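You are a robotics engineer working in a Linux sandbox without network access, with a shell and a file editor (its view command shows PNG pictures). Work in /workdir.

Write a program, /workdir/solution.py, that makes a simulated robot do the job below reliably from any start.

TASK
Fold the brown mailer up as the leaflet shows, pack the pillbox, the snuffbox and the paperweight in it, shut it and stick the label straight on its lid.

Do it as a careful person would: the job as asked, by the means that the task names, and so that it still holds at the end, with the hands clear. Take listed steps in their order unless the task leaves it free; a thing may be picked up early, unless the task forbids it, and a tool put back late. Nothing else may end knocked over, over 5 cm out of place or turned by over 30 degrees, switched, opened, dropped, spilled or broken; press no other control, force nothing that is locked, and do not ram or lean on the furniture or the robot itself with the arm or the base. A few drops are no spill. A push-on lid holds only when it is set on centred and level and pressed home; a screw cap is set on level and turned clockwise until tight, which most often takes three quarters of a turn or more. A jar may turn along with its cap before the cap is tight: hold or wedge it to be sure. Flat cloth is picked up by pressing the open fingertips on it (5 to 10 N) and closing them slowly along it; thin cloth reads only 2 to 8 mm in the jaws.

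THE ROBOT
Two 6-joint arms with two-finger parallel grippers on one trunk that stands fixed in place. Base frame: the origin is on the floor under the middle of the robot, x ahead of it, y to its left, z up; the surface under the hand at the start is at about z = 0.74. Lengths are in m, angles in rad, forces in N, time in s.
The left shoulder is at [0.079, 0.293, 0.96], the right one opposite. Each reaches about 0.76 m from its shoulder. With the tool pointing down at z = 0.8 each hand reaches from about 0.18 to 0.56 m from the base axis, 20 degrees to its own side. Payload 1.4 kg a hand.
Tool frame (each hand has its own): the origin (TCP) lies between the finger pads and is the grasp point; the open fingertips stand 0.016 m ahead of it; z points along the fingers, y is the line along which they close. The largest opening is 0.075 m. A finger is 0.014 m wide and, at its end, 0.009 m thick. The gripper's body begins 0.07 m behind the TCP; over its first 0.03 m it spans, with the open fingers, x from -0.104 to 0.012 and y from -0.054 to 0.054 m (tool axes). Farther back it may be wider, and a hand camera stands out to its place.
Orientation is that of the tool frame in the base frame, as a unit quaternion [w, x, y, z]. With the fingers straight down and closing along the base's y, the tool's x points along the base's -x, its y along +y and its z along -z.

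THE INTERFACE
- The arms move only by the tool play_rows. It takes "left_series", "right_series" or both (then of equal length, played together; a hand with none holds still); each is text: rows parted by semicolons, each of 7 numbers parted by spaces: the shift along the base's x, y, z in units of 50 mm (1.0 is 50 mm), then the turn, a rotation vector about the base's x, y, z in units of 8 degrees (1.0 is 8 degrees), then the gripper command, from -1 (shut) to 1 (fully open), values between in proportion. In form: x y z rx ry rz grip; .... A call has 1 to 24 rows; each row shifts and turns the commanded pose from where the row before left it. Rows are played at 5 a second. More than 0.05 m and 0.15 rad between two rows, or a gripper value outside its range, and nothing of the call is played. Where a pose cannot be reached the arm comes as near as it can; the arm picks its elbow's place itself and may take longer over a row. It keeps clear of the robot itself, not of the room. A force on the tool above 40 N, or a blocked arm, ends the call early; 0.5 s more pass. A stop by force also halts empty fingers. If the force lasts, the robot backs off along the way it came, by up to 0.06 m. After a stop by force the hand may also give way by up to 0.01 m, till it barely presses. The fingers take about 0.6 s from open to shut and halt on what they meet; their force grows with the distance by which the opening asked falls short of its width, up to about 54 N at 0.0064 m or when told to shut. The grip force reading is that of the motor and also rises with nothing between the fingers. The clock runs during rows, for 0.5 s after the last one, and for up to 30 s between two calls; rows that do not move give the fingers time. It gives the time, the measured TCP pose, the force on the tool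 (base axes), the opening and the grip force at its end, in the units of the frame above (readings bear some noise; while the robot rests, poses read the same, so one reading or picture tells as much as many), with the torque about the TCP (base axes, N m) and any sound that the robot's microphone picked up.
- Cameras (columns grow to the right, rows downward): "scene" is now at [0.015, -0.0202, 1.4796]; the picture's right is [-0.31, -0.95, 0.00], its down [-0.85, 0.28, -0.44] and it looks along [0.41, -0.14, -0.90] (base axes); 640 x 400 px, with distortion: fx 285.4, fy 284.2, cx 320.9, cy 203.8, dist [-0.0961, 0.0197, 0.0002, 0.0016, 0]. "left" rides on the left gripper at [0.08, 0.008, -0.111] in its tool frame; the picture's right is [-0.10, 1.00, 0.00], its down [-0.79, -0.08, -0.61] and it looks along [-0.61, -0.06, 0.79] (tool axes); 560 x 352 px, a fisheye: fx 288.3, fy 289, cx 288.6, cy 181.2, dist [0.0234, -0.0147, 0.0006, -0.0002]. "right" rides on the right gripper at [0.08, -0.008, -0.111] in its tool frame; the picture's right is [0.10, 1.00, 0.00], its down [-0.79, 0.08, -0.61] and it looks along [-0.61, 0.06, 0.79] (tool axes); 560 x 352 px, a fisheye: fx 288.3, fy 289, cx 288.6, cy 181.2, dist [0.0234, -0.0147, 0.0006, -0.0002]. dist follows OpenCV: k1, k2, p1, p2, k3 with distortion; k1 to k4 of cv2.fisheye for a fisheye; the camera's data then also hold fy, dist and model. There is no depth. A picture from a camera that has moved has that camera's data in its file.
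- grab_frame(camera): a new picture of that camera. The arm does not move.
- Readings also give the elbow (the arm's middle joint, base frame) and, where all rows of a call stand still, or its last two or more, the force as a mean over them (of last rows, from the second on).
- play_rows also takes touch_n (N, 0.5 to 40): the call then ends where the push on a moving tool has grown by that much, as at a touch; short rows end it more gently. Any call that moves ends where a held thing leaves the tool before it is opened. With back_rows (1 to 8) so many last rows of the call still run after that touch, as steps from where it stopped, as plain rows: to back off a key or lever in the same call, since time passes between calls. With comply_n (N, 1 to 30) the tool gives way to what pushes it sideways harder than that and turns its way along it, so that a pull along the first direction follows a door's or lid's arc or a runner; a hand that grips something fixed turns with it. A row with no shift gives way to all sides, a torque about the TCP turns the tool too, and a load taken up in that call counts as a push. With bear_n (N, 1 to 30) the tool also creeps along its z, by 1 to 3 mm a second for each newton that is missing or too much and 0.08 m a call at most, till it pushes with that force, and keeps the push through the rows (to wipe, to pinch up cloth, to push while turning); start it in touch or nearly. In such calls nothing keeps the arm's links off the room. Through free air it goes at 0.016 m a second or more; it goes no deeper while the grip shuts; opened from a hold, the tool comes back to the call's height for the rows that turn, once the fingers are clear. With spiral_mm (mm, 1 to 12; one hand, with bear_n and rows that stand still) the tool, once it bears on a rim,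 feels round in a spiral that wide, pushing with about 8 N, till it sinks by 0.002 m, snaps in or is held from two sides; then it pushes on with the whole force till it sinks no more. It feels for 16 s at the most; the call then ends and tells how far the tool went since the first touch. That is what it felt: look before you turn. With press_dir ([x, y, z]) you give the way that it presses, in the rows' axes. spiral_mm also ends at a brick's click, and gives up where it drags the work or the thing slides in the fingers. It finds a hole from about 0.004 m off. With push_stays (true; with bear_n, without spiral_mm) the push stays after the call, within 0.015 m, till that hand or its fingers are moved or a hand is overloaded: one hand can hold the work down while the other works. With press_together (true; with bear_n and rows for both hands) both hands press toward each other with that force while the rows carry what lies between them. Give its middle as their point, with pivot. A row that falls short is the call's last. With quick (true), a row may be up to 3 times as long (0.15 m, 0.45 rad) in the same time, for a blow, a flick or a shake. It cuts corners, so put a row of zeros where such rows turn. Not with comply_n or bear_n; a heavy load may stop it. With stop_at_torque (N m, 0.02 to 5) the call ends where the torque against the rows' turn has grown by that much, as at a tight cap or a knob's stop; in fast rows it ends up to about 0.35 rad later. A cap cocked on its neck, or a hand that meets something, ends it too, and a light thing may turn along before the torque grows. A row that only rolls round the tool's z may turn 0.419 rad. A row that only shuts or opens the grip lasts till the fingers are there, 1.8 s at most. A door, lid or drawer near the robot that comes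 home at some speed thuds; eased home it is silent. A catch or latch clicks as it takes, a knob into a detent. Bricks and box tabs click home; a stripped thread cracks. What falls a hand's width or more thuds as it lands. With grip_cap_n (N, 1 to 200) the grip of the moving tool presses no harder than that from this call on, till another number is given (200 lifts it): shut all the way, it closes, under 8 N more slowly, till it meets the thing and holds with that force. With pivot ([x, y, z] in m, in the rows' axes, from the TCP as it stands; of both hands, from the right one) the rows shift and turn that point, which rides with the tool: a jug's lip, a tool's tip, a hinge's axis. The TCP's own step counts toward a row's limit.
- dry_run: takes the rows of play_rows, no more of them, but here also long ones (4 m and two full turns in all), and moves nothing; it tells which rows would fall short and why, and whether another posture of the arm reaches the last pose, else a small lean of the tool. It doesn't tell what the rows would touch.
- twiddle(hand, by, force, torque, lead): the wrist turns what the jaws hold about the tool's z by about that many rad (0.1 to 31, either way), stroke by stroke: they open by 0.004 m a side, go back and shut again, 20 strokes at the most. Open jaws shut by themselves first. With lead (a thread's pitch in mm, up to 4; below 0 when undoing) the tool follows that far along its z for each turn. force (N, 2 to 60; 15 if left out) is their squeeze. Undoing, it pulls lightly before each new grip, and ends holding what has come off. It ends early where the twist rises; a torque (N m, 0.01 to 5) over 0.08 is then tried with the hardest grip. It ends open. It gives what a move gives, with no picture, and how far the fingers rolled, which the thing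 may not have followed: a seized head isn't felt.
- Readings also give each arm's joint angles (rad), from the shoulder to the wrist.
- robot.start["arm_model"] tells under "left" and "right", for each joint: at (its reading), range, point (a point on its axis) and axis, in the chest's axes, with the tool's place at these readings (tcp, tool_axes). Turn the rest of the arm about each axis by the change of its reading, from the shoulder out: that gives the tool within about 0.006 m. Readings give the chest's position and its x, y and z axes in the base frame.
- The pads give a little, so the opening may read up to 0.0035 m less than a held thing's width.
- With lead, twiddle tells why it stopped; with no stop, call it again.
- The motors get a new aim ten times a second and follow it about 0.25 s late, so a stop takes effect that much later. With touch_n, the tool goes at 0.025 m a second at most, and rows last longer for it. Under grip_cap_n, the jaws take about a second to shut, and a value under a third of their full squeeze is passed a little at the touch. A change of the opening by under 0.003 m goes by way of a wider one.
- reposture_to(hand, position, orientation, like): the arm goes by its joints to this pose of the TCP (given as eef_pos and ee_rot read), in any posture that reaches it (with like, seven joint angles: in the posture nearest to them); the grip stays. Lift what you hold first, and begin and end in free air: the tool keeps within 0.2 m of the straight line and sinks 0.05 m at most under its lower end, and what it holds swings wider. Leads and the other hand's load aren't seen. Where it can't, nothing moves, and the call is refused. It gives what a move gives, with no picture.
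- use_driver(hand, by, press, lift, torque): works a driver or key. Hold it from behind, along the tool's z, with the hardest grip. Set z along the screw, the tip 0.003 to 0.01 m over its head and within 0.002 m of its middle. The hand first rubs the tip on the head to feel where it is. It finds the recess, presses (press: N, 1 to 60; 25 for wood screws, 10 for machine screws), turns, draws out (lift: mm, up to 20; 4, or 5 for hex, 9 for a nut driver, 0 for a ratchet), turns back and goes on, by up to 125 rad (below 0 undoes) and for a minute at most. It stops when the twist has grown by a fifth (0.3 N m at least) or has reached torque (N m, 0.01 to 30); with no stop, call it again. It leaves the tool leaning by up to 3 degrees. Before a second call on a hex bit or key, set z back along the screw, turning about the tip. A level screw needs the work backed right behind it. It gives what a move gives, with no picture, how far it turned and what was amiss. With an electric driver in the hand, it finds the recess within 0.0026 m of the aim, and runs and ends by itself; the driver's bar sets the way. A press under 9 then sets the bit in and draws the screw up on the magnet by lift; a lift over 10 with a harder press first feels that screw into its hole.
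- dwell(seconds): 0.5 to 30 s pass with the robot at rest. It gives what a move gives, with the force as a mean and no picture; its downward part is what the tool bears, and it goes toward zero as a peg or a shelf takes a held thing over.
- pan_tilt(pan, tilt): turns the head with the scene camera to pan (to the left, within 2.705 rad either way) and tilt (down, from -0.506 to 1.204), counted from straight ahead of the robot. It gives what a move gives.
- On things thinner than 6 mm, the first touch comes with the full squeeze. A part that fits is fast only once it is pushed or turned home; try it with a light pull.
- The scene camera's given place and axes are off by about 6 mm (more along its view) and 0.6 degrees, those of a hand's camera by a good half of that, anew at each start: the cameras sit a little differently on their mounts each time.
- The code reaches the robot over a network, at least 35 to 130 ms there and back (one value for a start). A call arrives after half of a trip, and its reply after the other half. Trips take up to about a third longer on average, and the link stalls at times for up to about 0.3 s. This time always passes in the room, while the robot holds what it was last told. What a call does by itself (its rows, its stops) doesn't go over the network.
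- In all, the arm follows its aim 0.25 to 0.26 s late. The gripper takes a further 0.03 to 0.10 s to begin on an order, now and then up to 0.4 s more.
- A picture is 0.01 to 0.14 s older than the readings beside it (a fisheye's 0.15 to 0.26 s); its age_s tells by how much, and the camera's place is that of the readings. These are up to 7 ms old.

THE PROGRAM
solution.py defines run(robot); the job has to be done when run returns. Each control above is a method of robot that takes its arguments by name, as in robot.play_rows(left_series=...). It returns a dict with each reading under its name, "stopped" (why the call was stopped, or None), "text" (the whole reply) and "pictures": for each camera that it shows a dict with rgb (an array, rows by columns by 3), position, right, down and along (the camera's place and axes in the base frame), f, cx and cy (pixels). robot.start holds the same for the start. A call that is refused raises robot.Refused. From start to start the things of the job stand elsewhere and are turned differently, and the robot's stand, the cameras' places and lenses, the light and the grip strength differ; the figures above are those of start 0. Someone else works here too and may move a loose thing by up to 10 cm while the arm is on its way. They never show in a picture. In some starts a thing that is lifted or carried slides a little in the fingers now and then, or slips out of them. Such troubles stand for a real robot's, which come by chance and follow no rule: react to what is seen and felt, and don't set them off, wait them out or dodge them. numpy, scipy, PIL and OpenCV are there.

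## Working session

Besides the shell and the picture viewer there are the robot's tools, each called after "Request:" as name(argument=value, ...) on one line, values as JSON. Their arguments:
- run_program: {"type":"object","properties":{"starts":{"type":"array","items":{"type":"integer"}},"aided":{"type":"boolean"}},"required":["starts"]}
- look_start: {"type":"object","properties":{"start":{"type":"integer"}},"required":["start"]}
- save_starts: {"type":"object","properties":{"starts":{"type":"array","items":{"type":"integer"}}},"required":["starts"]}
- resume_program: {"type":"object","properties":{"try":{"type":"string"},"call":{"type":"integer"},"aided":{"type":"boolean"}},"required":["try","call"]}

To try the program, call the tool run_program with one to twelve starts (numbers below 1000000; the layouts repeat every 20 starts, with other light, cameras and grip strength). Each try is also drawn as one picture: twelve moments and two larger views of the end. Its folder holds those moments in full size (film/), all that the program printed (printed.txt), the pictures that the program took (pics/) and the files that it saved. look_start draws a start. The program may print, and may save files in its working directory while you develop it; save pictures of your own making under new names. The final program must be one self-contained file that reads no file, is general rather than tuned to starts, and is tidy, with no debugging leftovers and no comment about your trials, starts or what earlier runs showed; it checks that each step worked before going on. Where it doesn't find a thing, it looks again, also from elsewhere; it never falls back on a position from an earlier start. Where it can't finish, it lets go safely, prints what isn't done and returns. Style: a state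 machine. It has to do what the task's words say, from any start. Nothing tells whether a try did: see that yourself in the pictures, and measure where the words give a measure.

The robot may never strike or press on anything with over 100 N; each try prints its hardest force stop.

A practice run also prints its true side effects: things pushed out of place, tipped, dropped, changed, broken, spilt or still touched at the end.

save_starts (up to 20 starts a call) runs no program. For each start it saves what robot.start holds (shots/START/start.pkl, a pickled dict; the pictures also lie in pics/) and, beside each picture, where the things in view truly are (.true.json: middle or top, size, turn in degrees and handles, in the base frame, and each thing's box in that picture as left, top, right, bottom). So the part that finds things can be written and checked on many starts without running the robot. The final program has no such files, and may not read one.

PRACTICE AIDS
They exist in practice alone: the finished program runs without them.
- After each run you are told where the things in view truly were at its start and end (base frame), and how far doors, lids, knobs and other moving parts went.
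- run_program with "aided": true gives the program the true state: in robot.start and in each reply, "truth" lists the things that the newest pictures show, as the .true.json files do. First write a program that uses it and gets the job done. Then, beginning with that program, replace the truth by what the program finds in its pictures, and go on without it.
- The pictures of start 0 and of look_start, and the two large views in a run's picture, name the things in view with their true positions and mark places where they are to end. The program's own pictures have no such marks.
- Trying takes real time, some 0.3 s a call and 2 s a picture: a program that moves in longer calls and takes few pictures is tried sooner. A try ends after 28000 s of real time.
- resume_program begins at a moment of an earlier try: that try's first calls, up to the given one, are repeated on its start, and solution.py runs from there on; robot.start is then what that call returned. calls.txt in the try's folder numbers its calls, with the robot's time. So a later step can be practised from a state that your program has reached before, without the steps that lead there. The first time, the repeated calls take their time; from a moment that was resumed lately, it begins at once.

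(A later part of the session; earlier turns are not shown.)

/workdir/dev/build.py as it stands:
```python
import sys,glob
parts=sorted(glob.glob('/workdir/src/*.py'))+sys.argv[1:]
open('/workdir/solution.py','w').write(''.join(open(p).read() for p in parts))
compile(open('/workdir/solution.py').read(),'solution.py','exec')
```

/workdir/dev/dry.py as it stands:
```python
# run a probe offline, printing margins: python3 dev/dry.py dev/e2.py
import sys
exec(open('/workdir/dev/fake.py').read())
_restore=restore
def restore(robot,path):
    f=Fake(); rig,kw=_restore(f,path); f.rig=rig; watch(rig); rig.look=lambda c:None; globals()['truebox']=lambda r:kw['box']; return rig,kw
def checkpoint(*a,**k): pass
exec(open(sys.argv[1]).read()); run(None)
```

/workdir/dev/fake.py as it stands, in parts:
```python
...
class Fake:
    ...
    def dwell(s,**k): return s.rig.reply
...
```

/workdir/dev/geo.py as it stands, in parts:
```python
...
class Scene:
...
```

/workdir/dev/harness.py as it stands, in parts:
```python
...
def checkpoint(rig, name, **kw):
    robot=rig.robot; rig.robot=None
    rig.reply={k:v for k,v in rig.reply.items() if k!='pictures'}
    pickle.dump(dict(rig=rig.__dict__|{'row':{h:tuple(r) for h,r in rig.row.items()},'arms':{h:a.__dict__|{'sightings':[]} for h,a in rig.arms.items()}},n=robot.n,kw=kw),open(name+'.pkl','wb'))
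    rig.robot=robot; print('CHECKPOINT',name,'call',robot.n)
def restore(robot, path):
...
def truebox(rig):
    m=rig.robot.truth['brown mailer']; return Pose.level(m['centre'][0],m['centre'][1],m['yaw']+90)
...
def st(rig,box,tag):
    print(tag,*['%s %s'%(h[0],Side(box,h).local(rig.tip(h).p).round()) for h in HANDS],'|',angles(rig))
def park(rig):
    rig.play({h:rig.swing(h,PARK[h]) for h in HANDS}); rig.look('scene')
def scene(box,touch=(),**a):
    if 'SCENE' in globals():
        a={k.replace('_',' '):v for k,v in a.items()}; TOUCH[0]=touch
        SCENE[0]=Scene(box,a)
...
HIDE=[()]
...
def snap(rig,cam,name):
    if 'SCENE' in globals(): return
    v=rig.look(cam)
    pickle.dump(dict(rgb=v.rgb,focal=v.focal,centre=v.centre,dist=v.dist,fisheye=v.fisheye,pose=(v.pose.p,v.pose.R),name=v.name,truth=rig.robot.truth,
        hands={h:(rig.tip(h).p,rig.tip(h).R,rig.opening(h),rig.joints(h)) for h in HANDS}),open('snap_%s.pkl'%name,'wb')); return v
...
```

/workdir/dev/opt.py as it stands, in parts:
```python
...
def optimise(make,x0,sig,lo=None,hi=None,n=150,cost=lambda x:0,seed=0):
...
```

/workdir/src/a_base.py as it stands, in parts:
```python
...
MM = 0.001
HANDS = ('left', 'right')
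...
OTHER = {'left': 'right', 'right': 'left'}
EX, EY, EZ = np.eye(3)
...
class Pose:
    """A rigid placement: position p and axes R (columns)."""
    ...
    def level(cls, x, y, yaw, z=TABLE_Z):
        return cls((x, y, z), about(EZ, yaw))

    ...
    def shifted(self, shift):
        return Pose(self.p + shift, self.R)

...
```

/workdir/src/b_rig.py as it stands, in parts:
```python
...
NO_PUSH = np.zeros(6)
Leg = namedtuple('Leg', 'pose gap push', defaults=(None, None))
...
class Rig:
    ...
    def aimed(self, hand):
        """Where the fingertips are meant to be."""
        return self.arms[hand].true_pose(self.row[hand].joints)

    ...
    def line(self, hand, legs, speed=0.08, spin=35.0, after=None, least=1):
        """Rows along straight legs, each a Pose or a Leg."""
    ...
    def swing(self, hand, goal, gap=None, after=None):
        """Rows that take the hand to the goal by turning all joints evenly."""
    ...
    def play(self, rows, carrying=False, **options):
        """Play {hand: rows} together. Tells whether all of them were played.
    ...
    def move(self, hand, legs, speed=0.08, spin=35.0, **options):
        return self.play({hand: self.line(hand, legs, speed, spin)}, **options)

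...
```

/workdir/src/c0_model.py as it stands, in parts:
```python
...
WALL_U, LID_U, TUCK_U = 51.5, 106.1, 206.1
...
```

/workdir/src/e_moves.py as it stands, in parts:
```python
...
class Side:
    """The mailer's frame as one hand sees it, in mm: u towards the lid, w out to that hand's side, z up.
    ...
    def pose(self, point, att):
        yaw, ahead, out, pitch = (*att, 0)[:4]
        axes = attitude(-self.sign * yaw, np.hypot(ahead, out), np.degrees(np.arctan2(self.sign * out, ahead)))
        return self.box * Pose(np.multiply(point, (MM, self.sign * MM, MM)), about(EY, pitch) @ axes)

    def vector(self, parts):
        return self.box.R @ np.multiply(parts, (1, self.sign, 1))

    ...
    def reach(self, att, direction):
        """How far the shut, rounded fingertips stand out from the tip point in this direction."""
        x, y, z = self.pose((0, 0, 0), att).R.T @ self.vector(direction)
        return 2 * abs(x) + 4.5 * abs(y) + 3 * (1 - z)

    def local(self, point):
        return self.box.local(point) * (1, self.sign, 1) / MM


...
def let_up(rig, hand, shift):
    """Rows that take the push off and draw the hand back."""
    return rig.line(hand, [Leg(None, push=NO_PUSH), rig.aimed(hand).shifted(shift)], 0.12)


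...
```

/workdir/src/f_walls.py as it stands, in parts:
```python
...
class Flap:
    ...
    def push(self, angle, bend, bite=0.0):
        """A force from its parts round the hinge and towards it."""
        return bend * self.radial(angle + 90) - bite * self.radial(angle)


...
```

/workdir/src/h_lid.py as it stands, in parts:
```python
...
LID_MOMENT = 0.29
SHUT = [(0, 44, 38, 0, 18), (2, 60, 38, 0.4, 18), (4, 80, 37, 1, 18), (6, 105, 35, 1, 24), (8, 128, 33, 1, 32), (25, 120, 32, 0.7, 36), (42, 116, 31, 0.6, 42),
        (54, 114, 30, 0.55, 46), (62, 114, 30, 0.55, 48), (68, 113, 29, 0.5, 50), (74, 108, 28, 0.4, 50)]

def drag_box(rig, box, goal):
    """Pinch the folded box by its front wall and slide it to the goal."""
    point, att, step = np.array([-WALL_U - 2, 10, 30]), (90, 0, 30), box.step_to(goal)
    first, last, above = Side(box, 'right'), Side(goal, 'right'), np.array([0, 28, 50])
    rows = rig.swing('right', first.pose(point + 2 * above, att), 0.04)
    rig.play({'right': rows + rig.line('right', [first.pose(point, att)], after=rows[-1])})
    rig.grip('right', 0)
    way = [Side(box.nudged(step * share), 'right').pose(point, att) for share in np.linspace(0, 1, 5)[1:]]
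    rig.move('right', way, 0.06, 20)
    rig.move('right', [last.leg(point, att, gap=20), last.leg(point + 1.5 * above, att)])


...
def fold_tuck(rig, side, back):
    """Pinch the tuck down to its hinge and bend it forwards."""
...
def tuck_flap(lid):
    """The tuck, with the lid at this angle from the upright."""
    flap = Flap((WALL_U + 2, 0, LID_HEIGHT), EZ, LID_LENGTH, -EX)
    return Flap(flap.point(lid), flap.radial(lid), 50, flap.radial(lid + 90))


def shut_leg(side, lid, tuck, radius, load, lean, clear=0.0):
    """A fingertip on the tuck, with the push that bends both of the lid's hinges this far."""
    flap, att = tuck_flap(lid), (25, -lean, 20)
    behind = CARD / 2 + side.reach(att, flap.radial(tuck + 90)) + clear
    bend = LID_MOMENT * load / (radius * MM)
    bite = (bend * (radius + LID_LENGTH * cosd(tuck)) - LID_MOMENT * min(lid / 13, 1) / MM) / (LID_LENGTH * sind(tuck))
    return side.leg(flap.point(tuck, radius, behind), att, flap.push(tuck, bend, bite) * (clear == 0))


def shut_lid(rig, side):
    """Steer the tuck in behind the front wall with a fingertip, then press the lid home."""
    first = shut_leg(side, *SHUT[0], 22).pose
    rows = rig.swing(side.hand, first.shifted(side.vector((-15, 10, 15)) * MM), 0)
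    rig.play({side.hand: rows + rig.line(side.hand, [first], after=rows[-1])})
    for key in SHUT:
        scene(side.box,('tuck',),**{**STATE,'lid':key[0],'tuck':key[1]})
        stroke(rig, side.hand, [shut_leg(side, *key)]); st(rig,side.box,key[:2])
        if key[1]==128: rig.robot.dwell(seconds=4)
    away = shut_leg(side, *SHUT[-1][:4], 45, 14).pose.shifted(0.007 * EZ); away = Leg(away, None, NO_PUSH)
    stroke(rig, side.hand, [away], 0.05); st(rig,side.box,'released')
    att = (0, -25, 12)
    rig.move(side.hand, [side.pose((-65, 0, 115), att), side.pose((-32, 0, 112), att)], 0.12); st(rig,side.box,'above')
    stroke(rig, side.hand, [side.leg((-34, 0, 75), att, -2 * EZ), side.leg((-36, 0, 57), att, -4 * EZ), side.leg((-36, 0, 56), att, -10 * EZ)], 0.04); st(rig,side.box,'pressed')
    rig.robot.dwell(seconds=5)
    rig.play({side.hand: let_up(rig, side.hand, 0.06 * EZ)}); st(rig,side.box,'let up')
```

Request:
resume_program(try="069_start16", call=241, aided=true)

```text
start 16: the program ran to its end; ended at 690 s after 69 calls; force stops 0; side effects: none; picture: runs/076_start16/film.png
truly, at the start (base frame, m): brown mailer middle [0.369, -0.034, 0.741], turned -101.0 degrees; pillbox middle [0.295, 0.306, 0.751], turned -124.0 degrees; brown mailer inside top [0.373, -0.035, 0.743], turned -101.0 degrees; snuffbox middle [0.502, 0.289, 0.751], turned -43.0 degrees; paperweight middle [0.364, 0.264, 0.751], turned -109.0 degrees; label middle [0.346, -0.382, 0.815], turned -68.0 degrees; label feeder middle [0.388, -0.365, 0.777], turned -68.0 degrees; brown mailer left front ear middle [0.316, 0.096, 0.741], turned to -0.0 degrees (shut 90.0, open 0.0); brown mailer left inner wall middle [0.406, 0.149, 0.741], turned to -0.0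 degrees (shut 90.0, open 0.0); brown mailer left wall top middle [0.4, 0.12, 0.741], turned to -0.0 degrees (shut 90.0, open 0.0); brown mailer left outer wall middle [0.394, 0.09, 0.741], turned to -0.0 degrees (shut 90.0, open 0.0); brown mailer front wall middle [0.292, -0.018, 0.741], turned to 0.0 degrees (shut 90.0, open 0.0); brown mailer left back ear middle [0.469, 0.066, 0.741], turned to 0.0 degrees (shut 90.0, open 0.0); brown mailer right inner wall middle [0.333, -0.217, 0.741], turned to 0.0 degrees (shut 90.0, open 0.0); brown mailer back wall middle [0.447, -0.049, 0.741], turned to -0.0 degrees (shut 90.0, open 0.0); brown mailer right wall top middle [0.339, -0.188, 0.741], turned to -0.0 degrees (shut 90.0, open 0.0)
truly, at the end (base frame, m): brown mailer middle [0.413, 0.006, 0.741], turned -91.0 degrees; pillbox middle [0.419, -0.051, 0.754], turned -53.0 degrees; brown mailer inside top [0.417, 0.006, 0.743], turned -91.0 degrees; snuffbox middle [0.401, 0.001, 0.754], turned -91.0 degrees; paperweight middle [0.418, 0.055, 0.754], turned -75.0 degrees; label middle [0.345, -0.383, 0.815], turned -68.0 degrees; label feeder middle [0.387, -0.365, 0.777], turned -68.0 degrees; brown mailer left wall top middle [0.415, 0.101, 0.797], turned to 85.5 degrees (shut 90.0, open 0.0); brown mailer left lid wing middle [0.45, 0.095, 0.847], turned to 82.7 degrees (shut 90.0, open 0.0); brown mailer left front ear middle [0.384, 0.102, 0.769], turned to 89.4 degrees (shut 90.0, open 0.0); brown mailer right wall top middle [0.411, -0.089, 0.797], turned to 84.4 degrees (shut 90.0, open 0.0); brown mailer right lid wing middle [0.446, -0.084, 0.847], turned to 83.9 degrees (shut 90.0, open 0.0); brown mailer right front ear middle [0.38, -0.089, 0.769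], turned to 89.4 degrees (shut 90.0, open 0.0); brown mailer left outer wall middle [0.415, 0.104, 0.769], turned to 89.5 degrees (shut 90.0, open 0.0); brown mailer left inner wall middle [0.415, 0.097, 0.77], turned to 93.8 degrees (shut 90.0, open 0.0); brown mailer right outer wall middle [0.411, -0.093, 0.769], turned to 89.5 degrees (shut 90.0, open 0.0)
truly, parts that move: brown mailer left front ear turns from 90 (shut) to 0 (open) degrees: -0 at the start, -0 to 89.4 on the way, 89.4 at the end; brown mailer left inner wall turns from 90 (shut) to 0 (open) degrees: -0 at the start, -0 to 93.9 on the way, 93.8 at the end; brown mailer left wall top turns from 90 (shut) to 0 (open) degrees: -0 at the start, -0 to 85.6 on the way, 85.5 at the end; brown mailer left outer wall turns from 90 (shut) to 0 (open) degrees: -0 at the start, -0 to 89.5 on the way, 89.5 at the end; brown mailer front wall turns from 90 (shut) to 0 (open) degrees: 0 at the start, 0 to 86 on the way, 86 at the end; brown mailer left back ear turns from 90 (shut) to 0 (open) degrees: 0 at the start, 0 to 89.4 on the way, 89.4 at the end; brown mailer right inner wall turns from 90 (shut) to 0 (open) degrees: 0 at the start, 0 to 94.8 on the way, 94.8 at the end; brown mailer back wall turns from 90 (shut) to 0 (open) degrees: -0 at the start, -0 to 87.1 on the way, 86.8 at the end
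REPLAY OFF left 0.011758401251870923
REPLAY OFF right 0.09480770010922106
  picked pillbox 0.0384 [-0.1, -0.8, -1.5]
True
  above [-2.4  0.8 -1.3]
  down [-0.8  0.3  1.3] 0.0384
True
put l [  6. -46.  75.] r [-166.  407.  230.] | B=87 F=86 Rlidw=1 | box [411 1 741] 0 t0
  picked paperweight 0.0367 [0.1, 0.0, -0.9]
True
  above [-5.9  2.4 -5.5]
  down [-2.8  0.6  0.6] 0.0367
True
put l [ 7. 44. 76.] r [-166.  407.  230.] | B=87 F=86 | box [409 7 741] -2 t0
  picked snuffbox 0.0328 [-0.5, -0.6, -0.4]
True
  above [-1.8  0.6 -0.7]
  down [-0.3 -0.8  0.3] 0.0328
True
put l [-13.  -0.  76.] r [-166.  407.  230.] | B=87 F=86 | box [409 7 741] -2 t0
{'pillbox': (array([  8. , -55.8,  14. ]), 0), 'paperweight': (array([ 6.3, 50.2, 14. ]), 0), 'snuffbox': (array([-9.9, -3.3, 14. ]), 0)}
CHECKPOINT p11 call 288
pinched l [ 57. 113. 110.] r [-36. 104.  28.] | Rlidw=1 | box [411 9 741] -3 t0
turned l [ 39.  69. 114.] r [-36. 104.  28.] | Llidw=142 tuck=-14 | box [407 9 743] 0 t1
back l [ 32.  90. 111.] r [-36. 104.  28.] | Llidw=87 lid=1 | box [410 8 741] -2 t0
wing l [ -6.  91. 143.] r [-36. 104.  28.] | F=86 Llidw=82 Rlidw=1 tuck=-1 | box [410 8 741] -2 t0
pinched l [-37. 105.  29.] r [ 58. 114. 109.] | Llidw=82 Rlidw=1 | box [411 7 741] -1 t0
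turned l [-36. 105.  29.] r [ 40.  66. 112.] | Llidw=82 lid=1 Rlidw=143 tuck=-14 | box [410 6 742] -3 t0
back l [-36. 105.  29.] r [ 32.  90. 110.] | lid=2 Rlidw=89 | box [413 6 741] -1 t0
wing l [-36. 105.  29.] r [ -7.  91. 142.] | F=86 Llidw=82 Rlidw=83 tuck=-1 | box [413 6 741] -1 t0
CHECKPOINT p12 call 310
```

```bash
cd /workdir
cat > dev/g10.py <<'E'
exec(open('/workdir/dev/opt.py').read())
base={'back':88,'front':86}
for h in HANDS: base.update({h+' back ear':90,h+' front ear':90,h+' outer':90,h+' top':90,h+' inner':90,h+' wing':85})
def make(x):
    out=[]
    for bx in (0.39,0.415):
        box=Pose.level(bx,0,0); S=Side(box,'left'); att=tuple(x[:3])
        leg=S.leg((WALL_U+2.6+S.reach(att,-EX),x[3],38),att,(-4,0,0))
        out.append((Scene(box,base|{'lid':-3,'tuck':48}),{'left':(leg,('back',))}))
    return out
optimise(make,(100,12,50,78),(10,6,6,4),lo=(40,-30,20,70),hi=(130,40,65,84),n=150)
E
python3 dev/g10.py
```

```text
best -4.2 [89. 19. 52. 72.] l.card 3(finger/left outer@0) l.table 17(cam@0) l.reach 17(c4@1)
```

```bash
cd /workdir; python3 - <<'E'
s=open('/workdir/src/h_lid.py').read()
a=s.index('SHUT = ['); b=s.index('def drag_box')
s=s[:a]+'''SHUT = [(0, 44, 39, 0, 8), (6, 57, 38, 0.3, 10), (13, 72, 37, 0.7, 13), (26, 90, 35, 1, 17), (42, 104, 33, 1, 21), (54, 113, 31, 1, 25),
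        (62, 115, 29, 1, 28), (68, 113, 28, 0.9, 28), (72, 110, 26, 0.8, 28)]


'''+s[b:]
s=s.replace("WALL_U + 2, 0, LID","WALL_U + 2, -55, LID").replace("tuck_flap(lid), (25, -lean, 20)","tuck_flap(lid), (90, -lean, 35)")
a=s.index('def shut_lid')
s=s[:a]+'''def back_box(rig, side):
    """Stand a fingertip behind the back wall, so that the box cannot slide away."""
    att = (89, 19, 52)
    point = np.array([WALL_U + 2 + side.reach(att, -EX), 72, 38])
    rows = rig.swing(side.hand, side.pose(point + (20, 90, 50), att), 0)
    rig.play({side.hand: rows + rig.line(side.hand, [side.pose(point + (14, 30, 10), att), side.pose(point + 12 * EX, att), side.pose(point, att)], after=rows[-1])})


def shut_lid(rig, side):
    """Steer the tuck in behind the front wall with a fingertip, then press the lid home."""
    first = shut_leg(side, *SHUT[0], 22).pose
    rows = rig.swing(side.hand, first.shifted(side.vector((-15, 20, 15)) * MM), 0)
    rig.play({side.hand: rows + rig.line(side.hand, [first], after=rows[-1])})
    for key in SHUT:
        scene(side.box,('tuck','back'),**{**STATE,'lid':key[0],'tuck':key[1]})
        leg = shut_leg(side, *key); other = OTHER[side.hand]
        rows = rig.line(side.hand, [leg], 0.06)
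        rig.play({side.hand: rows, other: [rig.row[other]._replace(push=np.r_[-0.5 * row.push[:2], 0, 0, 0, 0] * (row.push[:3] @ side.box.R[:, 0] > 0)) for row in rows]}); st(rig,side.box,key[:2])
    away = shut_leg(side, *SHUT[-1], 14).pose.shifted(0.007 * EZ); away = Leg(away, None, NO_PUSH)
    rows = rig.line(side.hand, [away], 0.05)
    rig.play({side.hand: rows, other: rig.line(other, [Leg(None, push=NO_PUSH)], least=len(rows))}); st(rig,side.box,'released')
    att = (90, -10, 25)
    rig.move(side.hand, [side.pose((-65, -20, 115), att), side.pose((-32, 0, 112), att)], 0.12); st(rig,side.box,'above')
    rig.move(side.hand, [side.leg((-34, 0, 75), att, -2 * EZ)], 0.04); st(rig,side.box,'half')
    rig.move(side.hand, [side.leg((-36, 0, 57), att, -4 * EZ), side.leg((-36, 0, 56), att, -12 * EZ)], 0.04); st(rig,side.box,'pressed')
    rig.robot.dwell(seconds=5)
    rig.play({side.hand: let_up(rig, side.hand, 0.06 * EZ)}); st(rig,side.box,'let up')
'''
open('/workdir/src/h_lid.py','w').write(s)
E
cat > dev/e2.py <<'E'
STATE={'back':88,'front':86}
DRY='SCENE' in globals()
def run(robot):
    HIDE[0]='RBe LBe RFe LFe Ri Li Ro Lo Rt Lt'.split()
    rig,kw=restore(robot,'/workdir/runs/076_start16/p12.pkl'); state=STATE; box=kw['box']; side=Side(box,'right')
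    for h in HANDS: state.update({h+' back ear':90,h+' front ear':90,h+' outer':90,h+' top':90,h+' inner':90,h+' wing':83})
    scene(box,('tuck',),**state)
    fold_tuck(rig,side,87); state['tuck']=48; park(rig); box=truebox(rig); side=Side(box,'right'); scene(box,('tuck','back'),**state)
    checkpoint(rig,'p13',box=box)
    back_box(rig,Side(box,'left')); st(rig,box,'backed')
    shut_lid(rig,side)
    rig.play({'left':let_up(rig,'left',Side(box,'left').vector((20,90,50))*MM)})
    park(rig); rig.robot.dwell(seconds=10); snap(rig,'scene','shut'); st(rig,box,'end')
    checkpoint(rig,'p14',box=truebox(rig))
E
python3 dev/dry.py dev/e2.py 2>&1| grep -E 'real|other|card|block|table|lim|Fail|Err' | uniq | cut -c1-200;  python3 dev/build.py dev/harness.py dev/e2.py
```

```text
fold_tuck<run    r.lim 9(j4@0/21)
move<fold_tuck   r.card 1(finger/tuck@0/1)
grip<fold_tuck   r.card 1(finger/tuck@0/1)
move<fold_tuck   r.card -1(finger/tuck@0/16)
move<fold_tuck   r.card 2(tip/lid@6/7)
grip<fold_tuck   r.card 5(finger/tuck@0/1)
park<run         l.lim 10(j4@0/17) r.lim 9(j4@16/17)
Failure: the left hand cannot reach [0.5 0.2 0.8]
```

```bash
cd /workdir; python3 - <<'E'
s=open('/workdir/src/h_lid.py').read()
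s=s.replace("side.pose(point + (20, 90, 50), att), 0)","side.pose(point + (0, 90, 30), (85, 0, 45)), 0)").replace("side.pose(point + (14, 30, 10), att), side.pose(point + 12 * EX, att)","side.pose(point + (9, 40, 5), (87, 10, 50)), side.pose(point + 8 * EX, att)")
s=s.replace("def shut_lid","""def unback_box(rig, side):
    here = side.local(rig.aimed(side.hand).p)
    rig.move(side.hand, [side.leg(here + (7, 40, 5), (87, 10, 50)), side.leg(here + (0, 90, 30), (85, 0, 45))], 0.12)


def shut_lid""")
open('/workdir/src/h_lid.py','w').write(s)
s=open('/workdir/dev/e2.py').read()
s=s.replace("rig.play({'left':let_up(rig,'left',Side(box,'left').vector((20,90,50))*MM)})","unback_box(rig,Side(box,'left'))")
open('/workdir/dev/e2.py','w').write(s)
E
python3 dev/dry.py dev/e2.py 2>&1| grep -E 'real|other|card|block|table|lim|Fail|Err' | uniq | cut -c1-200 | tail -n +7;  python3 dev/build.py dev/harness.py dev/e2.py
```

```text
park<run         l.lim 10(j4@0/17) r.lim 9(j4@16/17)
back_box<run     l.table 17(cam@22/23) l.card 2(finger/left outer@22/23)
shut_lid<run     r.lim 10(j4@0/20) other 18(body@19/20)
shut_lid<run     r.card 9(finger/tuck@1/2) l.table 17(cam@0/2) l.card 2(finger/left outer@0/2) other 5(body@1/2) real 17(body@1/2)
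shut_lid<run     r.card 10(finger/tuck@1/2) l.table 17(cam@0/2) l.card 2(finger/left outer@0/2) other 9(body@0/2) real 19(body@0/2)
shut_lid<run     l.table 17(cam@0/3) l.card 2(finger/left outer@0/3) other 24(body@0/3)
shut_lid<run     l.table 17(cam@0/3) l.card 2(finger/left outer@0/3)
shut_lid<run     r.card 9(tip/lid@0/3) l.table 17(cam@0/3) l.card 2(finger/left outer@0/3)
shut_lid<run     r.card 10(tip/lid@0/2) l.table 17(cam@0/2) l.card 2(finger/left outer@0/2)
shut_lid<run     r.card 8(tip/lid@0/2) l.table 17(cam@0/2) l.card 2(finger/left outer@0/2) other 24(tip@1/2)
shut_lid<run     r.card 2(tip/front@0/1) l.table 17(cam@0/1) l.card 2(finger/left outer@0/1) other 22(tip@0/1)
shut_lid<run     r.card 0(tip/front@0/1) l.table 17(cam@0/1) l.card 2(finger/left outer@0/1) other 22(tip@0/1)
shut_lid<run     r.card 0(tip/front@0/3) l.table 17(cam@0/3) l.card 2(finger/left outer@0/3)
move<shut_lid    r.card -5(tip/lid@4/5) other 24(body@4/5)
move<shut_lid    r.card -6(finger/lid@4/5) other 24(body@0/5)
shut_lid<run     r.card -6(finger/lid@0/6) other 22(body@2/6)
move<unback_bo   l.card 1(tip/left outer@0/5)
park<run         l.lim 10(j4@14/17) r.lim 9(j4@16/17)
```

Request:
resume_program(try="076_start16", call=310, aided=true)

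```text
start 16: the program crashed; ended at 714 s after 10 calls; force stops 0; side effects: none; picture: runs/077_start16/film.png
truly, at the start (base frame, m): brown mailer middle [0.369, -0.034, 0.741], turned -101.0 degrees; pillbox middle [0.295, 0.306, 0.751], turned -124.0 degrees; brown mailer inside top [0.373, -0.035, 0.743], turned -101.0 degrees; snuffbox middle [0.502, 0.289, 0.751], turned -43.0 degrees; paperweight middle [0.364, 0.264, 0.751], turned -109.0 degrees; label middle [0.346, -0.382, 0.815], turned -68.0 degrees; label feeder middle [0.388, -0.365, 0.777], turned -68.0 degrees; brown mailer left front ear middle [0.316, 0.096, 0.741], turned to -0.0 degrees (shut 90.0, open 0.0); brown mailer left inner wall middle [0.406, 0.149, 0.741], turned to -0.0 degrees (shut 90.0, open 0.0); brown mailer left wall top middle [0.4, 0.12, 0.741], turned to -0.0 degrees (shut 90.0, open 0.0); brown mailer left outer wall middle [0.394, 0.09, 0.741], turned to -0.0 degrees (shut 90.0, open 0.0); brown mailer front wall middle [0.292, -0.018, 0.741], turned to 0.0 degrees (shut 90.0, open 0.0); brown mailer left back ear middle [0.469, 0.066, 0.741], turned to 0.0 degrees (shut 90.0, open 0.0); brown mailer right inner wall middle [0.333, -0.217, 0.741], turned to 0.0 degrees (shut 90.0, open 0.0); brown mailer back wall middle [0.447, -0.049, 0.741], turned to -0.0 degrees (shut 90.0, open 0.0); brown mailer right wall top middle [0.339, -0.188, 0.741], turned to -0.0 degrees (shut 90.0, open 0.0)
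truly, at the end (base frame, m): brown mailer middle [0.409, 0.016, 0.741], turned -98.0 degrees; pillbox middle [0.411, -0.046, 0.754], turned -60.0 degrees; brown mailer inside top [0.413, 0.015, 0.743], turned -98.0 degrees; snuffbox middle [0.406, 0.007, 0.754], turned -103.0 degrees; paperweight middle [0.418, 0.056, 0.754], turned -76.0 degrees; label middle [0.345, -0.383, 0.815], turned -68.0 degrees; label feeder middle [0.387, -0.365, 0.777], turned -68.0 degrees; brown mailer left wall top middle [0.421, 0.11, 0.797], turned to 85.6 degrees (shut 90.0, open 0.0); brown mailer left lid wing middle [0.462, 0.099, 0.848], turned to 82.2 degrees (shut 90.0, open 0.0); brown mailer right lid wing middle [0.438, -0.078, 0.848], turned to 83.0 degrees (shut 90.0, open 0.0); brown mailer left outer wall middle [0.422, 0.113, 0.769], turned to 89.4 degrees (shut 90.0, open 0.0); brown mailer right wall top middle [0.396, -0.079, 0.797], turned to 84.4 degrees (shut 90.0, open 0.0); brown mailer left inner wall middle [0.421, 0.106, 0.77], turned to 93.6 degrees (shut 90.0, open 0.0); brown mailer right outer wall middle [0.396, -0.082, 0.769], turned to 89.5 degrees (shut 90.0, open 0.0); brown mailer right inner wall middle [0.397, -0.075, 0.77], turned to 94.8 degrees (shut 90.0, open 0.0); brown mailer left back ear middle [0.453, 0.106, 0.77], turned to 89.4 degrees (shut 90.0, open 0.0)
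truly, parts that move: brown mailer left front ear turns from 90 (shut) to 0 (open) degrees: -0 at the start, -0 to -0 on the way, -0 at the end; brown mailer left inner wall turns from 90 (shut) to 0 (open) degrees: -0 at the start, -0 to 93.9 on the way, 93.6 at the end; brown mailer left wall top turns from 90 (shut) to 0 (open) degrees: -0 at the start, -0 to 85.6 on the way, 85.6 at the end; brown mailer left outer wall turns from 90 (shut) to 0 (open) degrees: -0 at the start, -0 to 89.5 on the way, 89.4 at the end; brown mailer front wall turns from 90 (shut) to 0 (open) degrees: 0 at the start, 0 to 86 on the way, 86 at the end; brown mailer left back ear turns from 90 (shut) to 0 (open) degrees: 0 at the start, 0 to 89.4 on the way, 89.4 at the end; brown mailer right inner wall turns from 90 (shut) to 0 (open) degrees: 0 at the start, 0 to 94.8 on the way, 94.8 at the end; brown mailer back wall turns from 90 (shut) to 0 (open) degrees: -0 at the start, -0 to 87.1 on the way, 84.5 at the end
pinched l [-180.  392.  232.] r [ 59.  36. 164.] | B=86 F=86 Llidw=82 lid=2 Rlidw=83 tuck=1 | box [414 5 742] -1 t0
bent l [-181.  392.  232.] r [ 52.  38. 150.] | B=86 F=86 Llidw=82 lid=2 Rlidw=83 tuck=95 | box [392 28 755] -20 t16
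off l [-180.  392.  232.] r [  9.  34. 204.] | B=84 F=86 Llidw=82 Rlidw=83 tuck=51 | box [409 16 741] -8 t0
CHECKPOINT p13 call 320
Traceback (most recent call last):
  File "solution.py", line 1259, in run
    back_box(rig,Side(box,'left')); st(rig,box,'backed')
    ~~~~~~~~^^^^^^^^^^^^^^^^^^^^^^
  File "solution.py", line 1080, in back_box
    rig.play({side.hand: rows + rig.line(side.hand, [side.pose(point + (9, 40, 5), (87, 10, 50)), side.pose(point + 8 * EX, att), side.pose(point, att)], after=rows[-1])})
                                ~~~~~~~~^^^^^^^^^^^^^^^^^^^^^^^^^^^^^^^^^^^^^^^^^^^^^^^^^^^^^^^^^^^^^^^^^^^^^^^^^^^^^^^^^^^^^^^^^^^^^^^^^^^^^^^^^^^^^^^^^^^^^^^^^^^^^^^^^
  File "solution.py", line 357, in line
    raise Failure(f'the {hand} hand cannot reach {goal.p.round(3)}')
<run_path>.Failure: the left hand cannot reach [0.5 0.1 0.8]
```

```bash
cd /workdir; head -9 runs/077_start16/printed.txt | cut -c1-220
```

```text
pinched l [-180.  392.  232.] r [ 59.  36. 164.] | B=86 F=86 Llidw=82 lid=2 Rlidw=83 tuck=1 | box [414 5 742] -1 t0
bent l [-181.  392.  232.] r [ 52.  38. 150.] | B=86 F=86 Llidw=82 lid=2 Rlidw=83 tuck=95 | box [392 28 755] -20 t16
off l [-180.  392.  232.] r [  9.  34. 204.] | B=84 F=86 Llidw=82 Rlidw=83 tuck=51 | box [409 16 741] -8 t0
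CHECKPOINT p13 call 320
Traceback (most recent call last):
```

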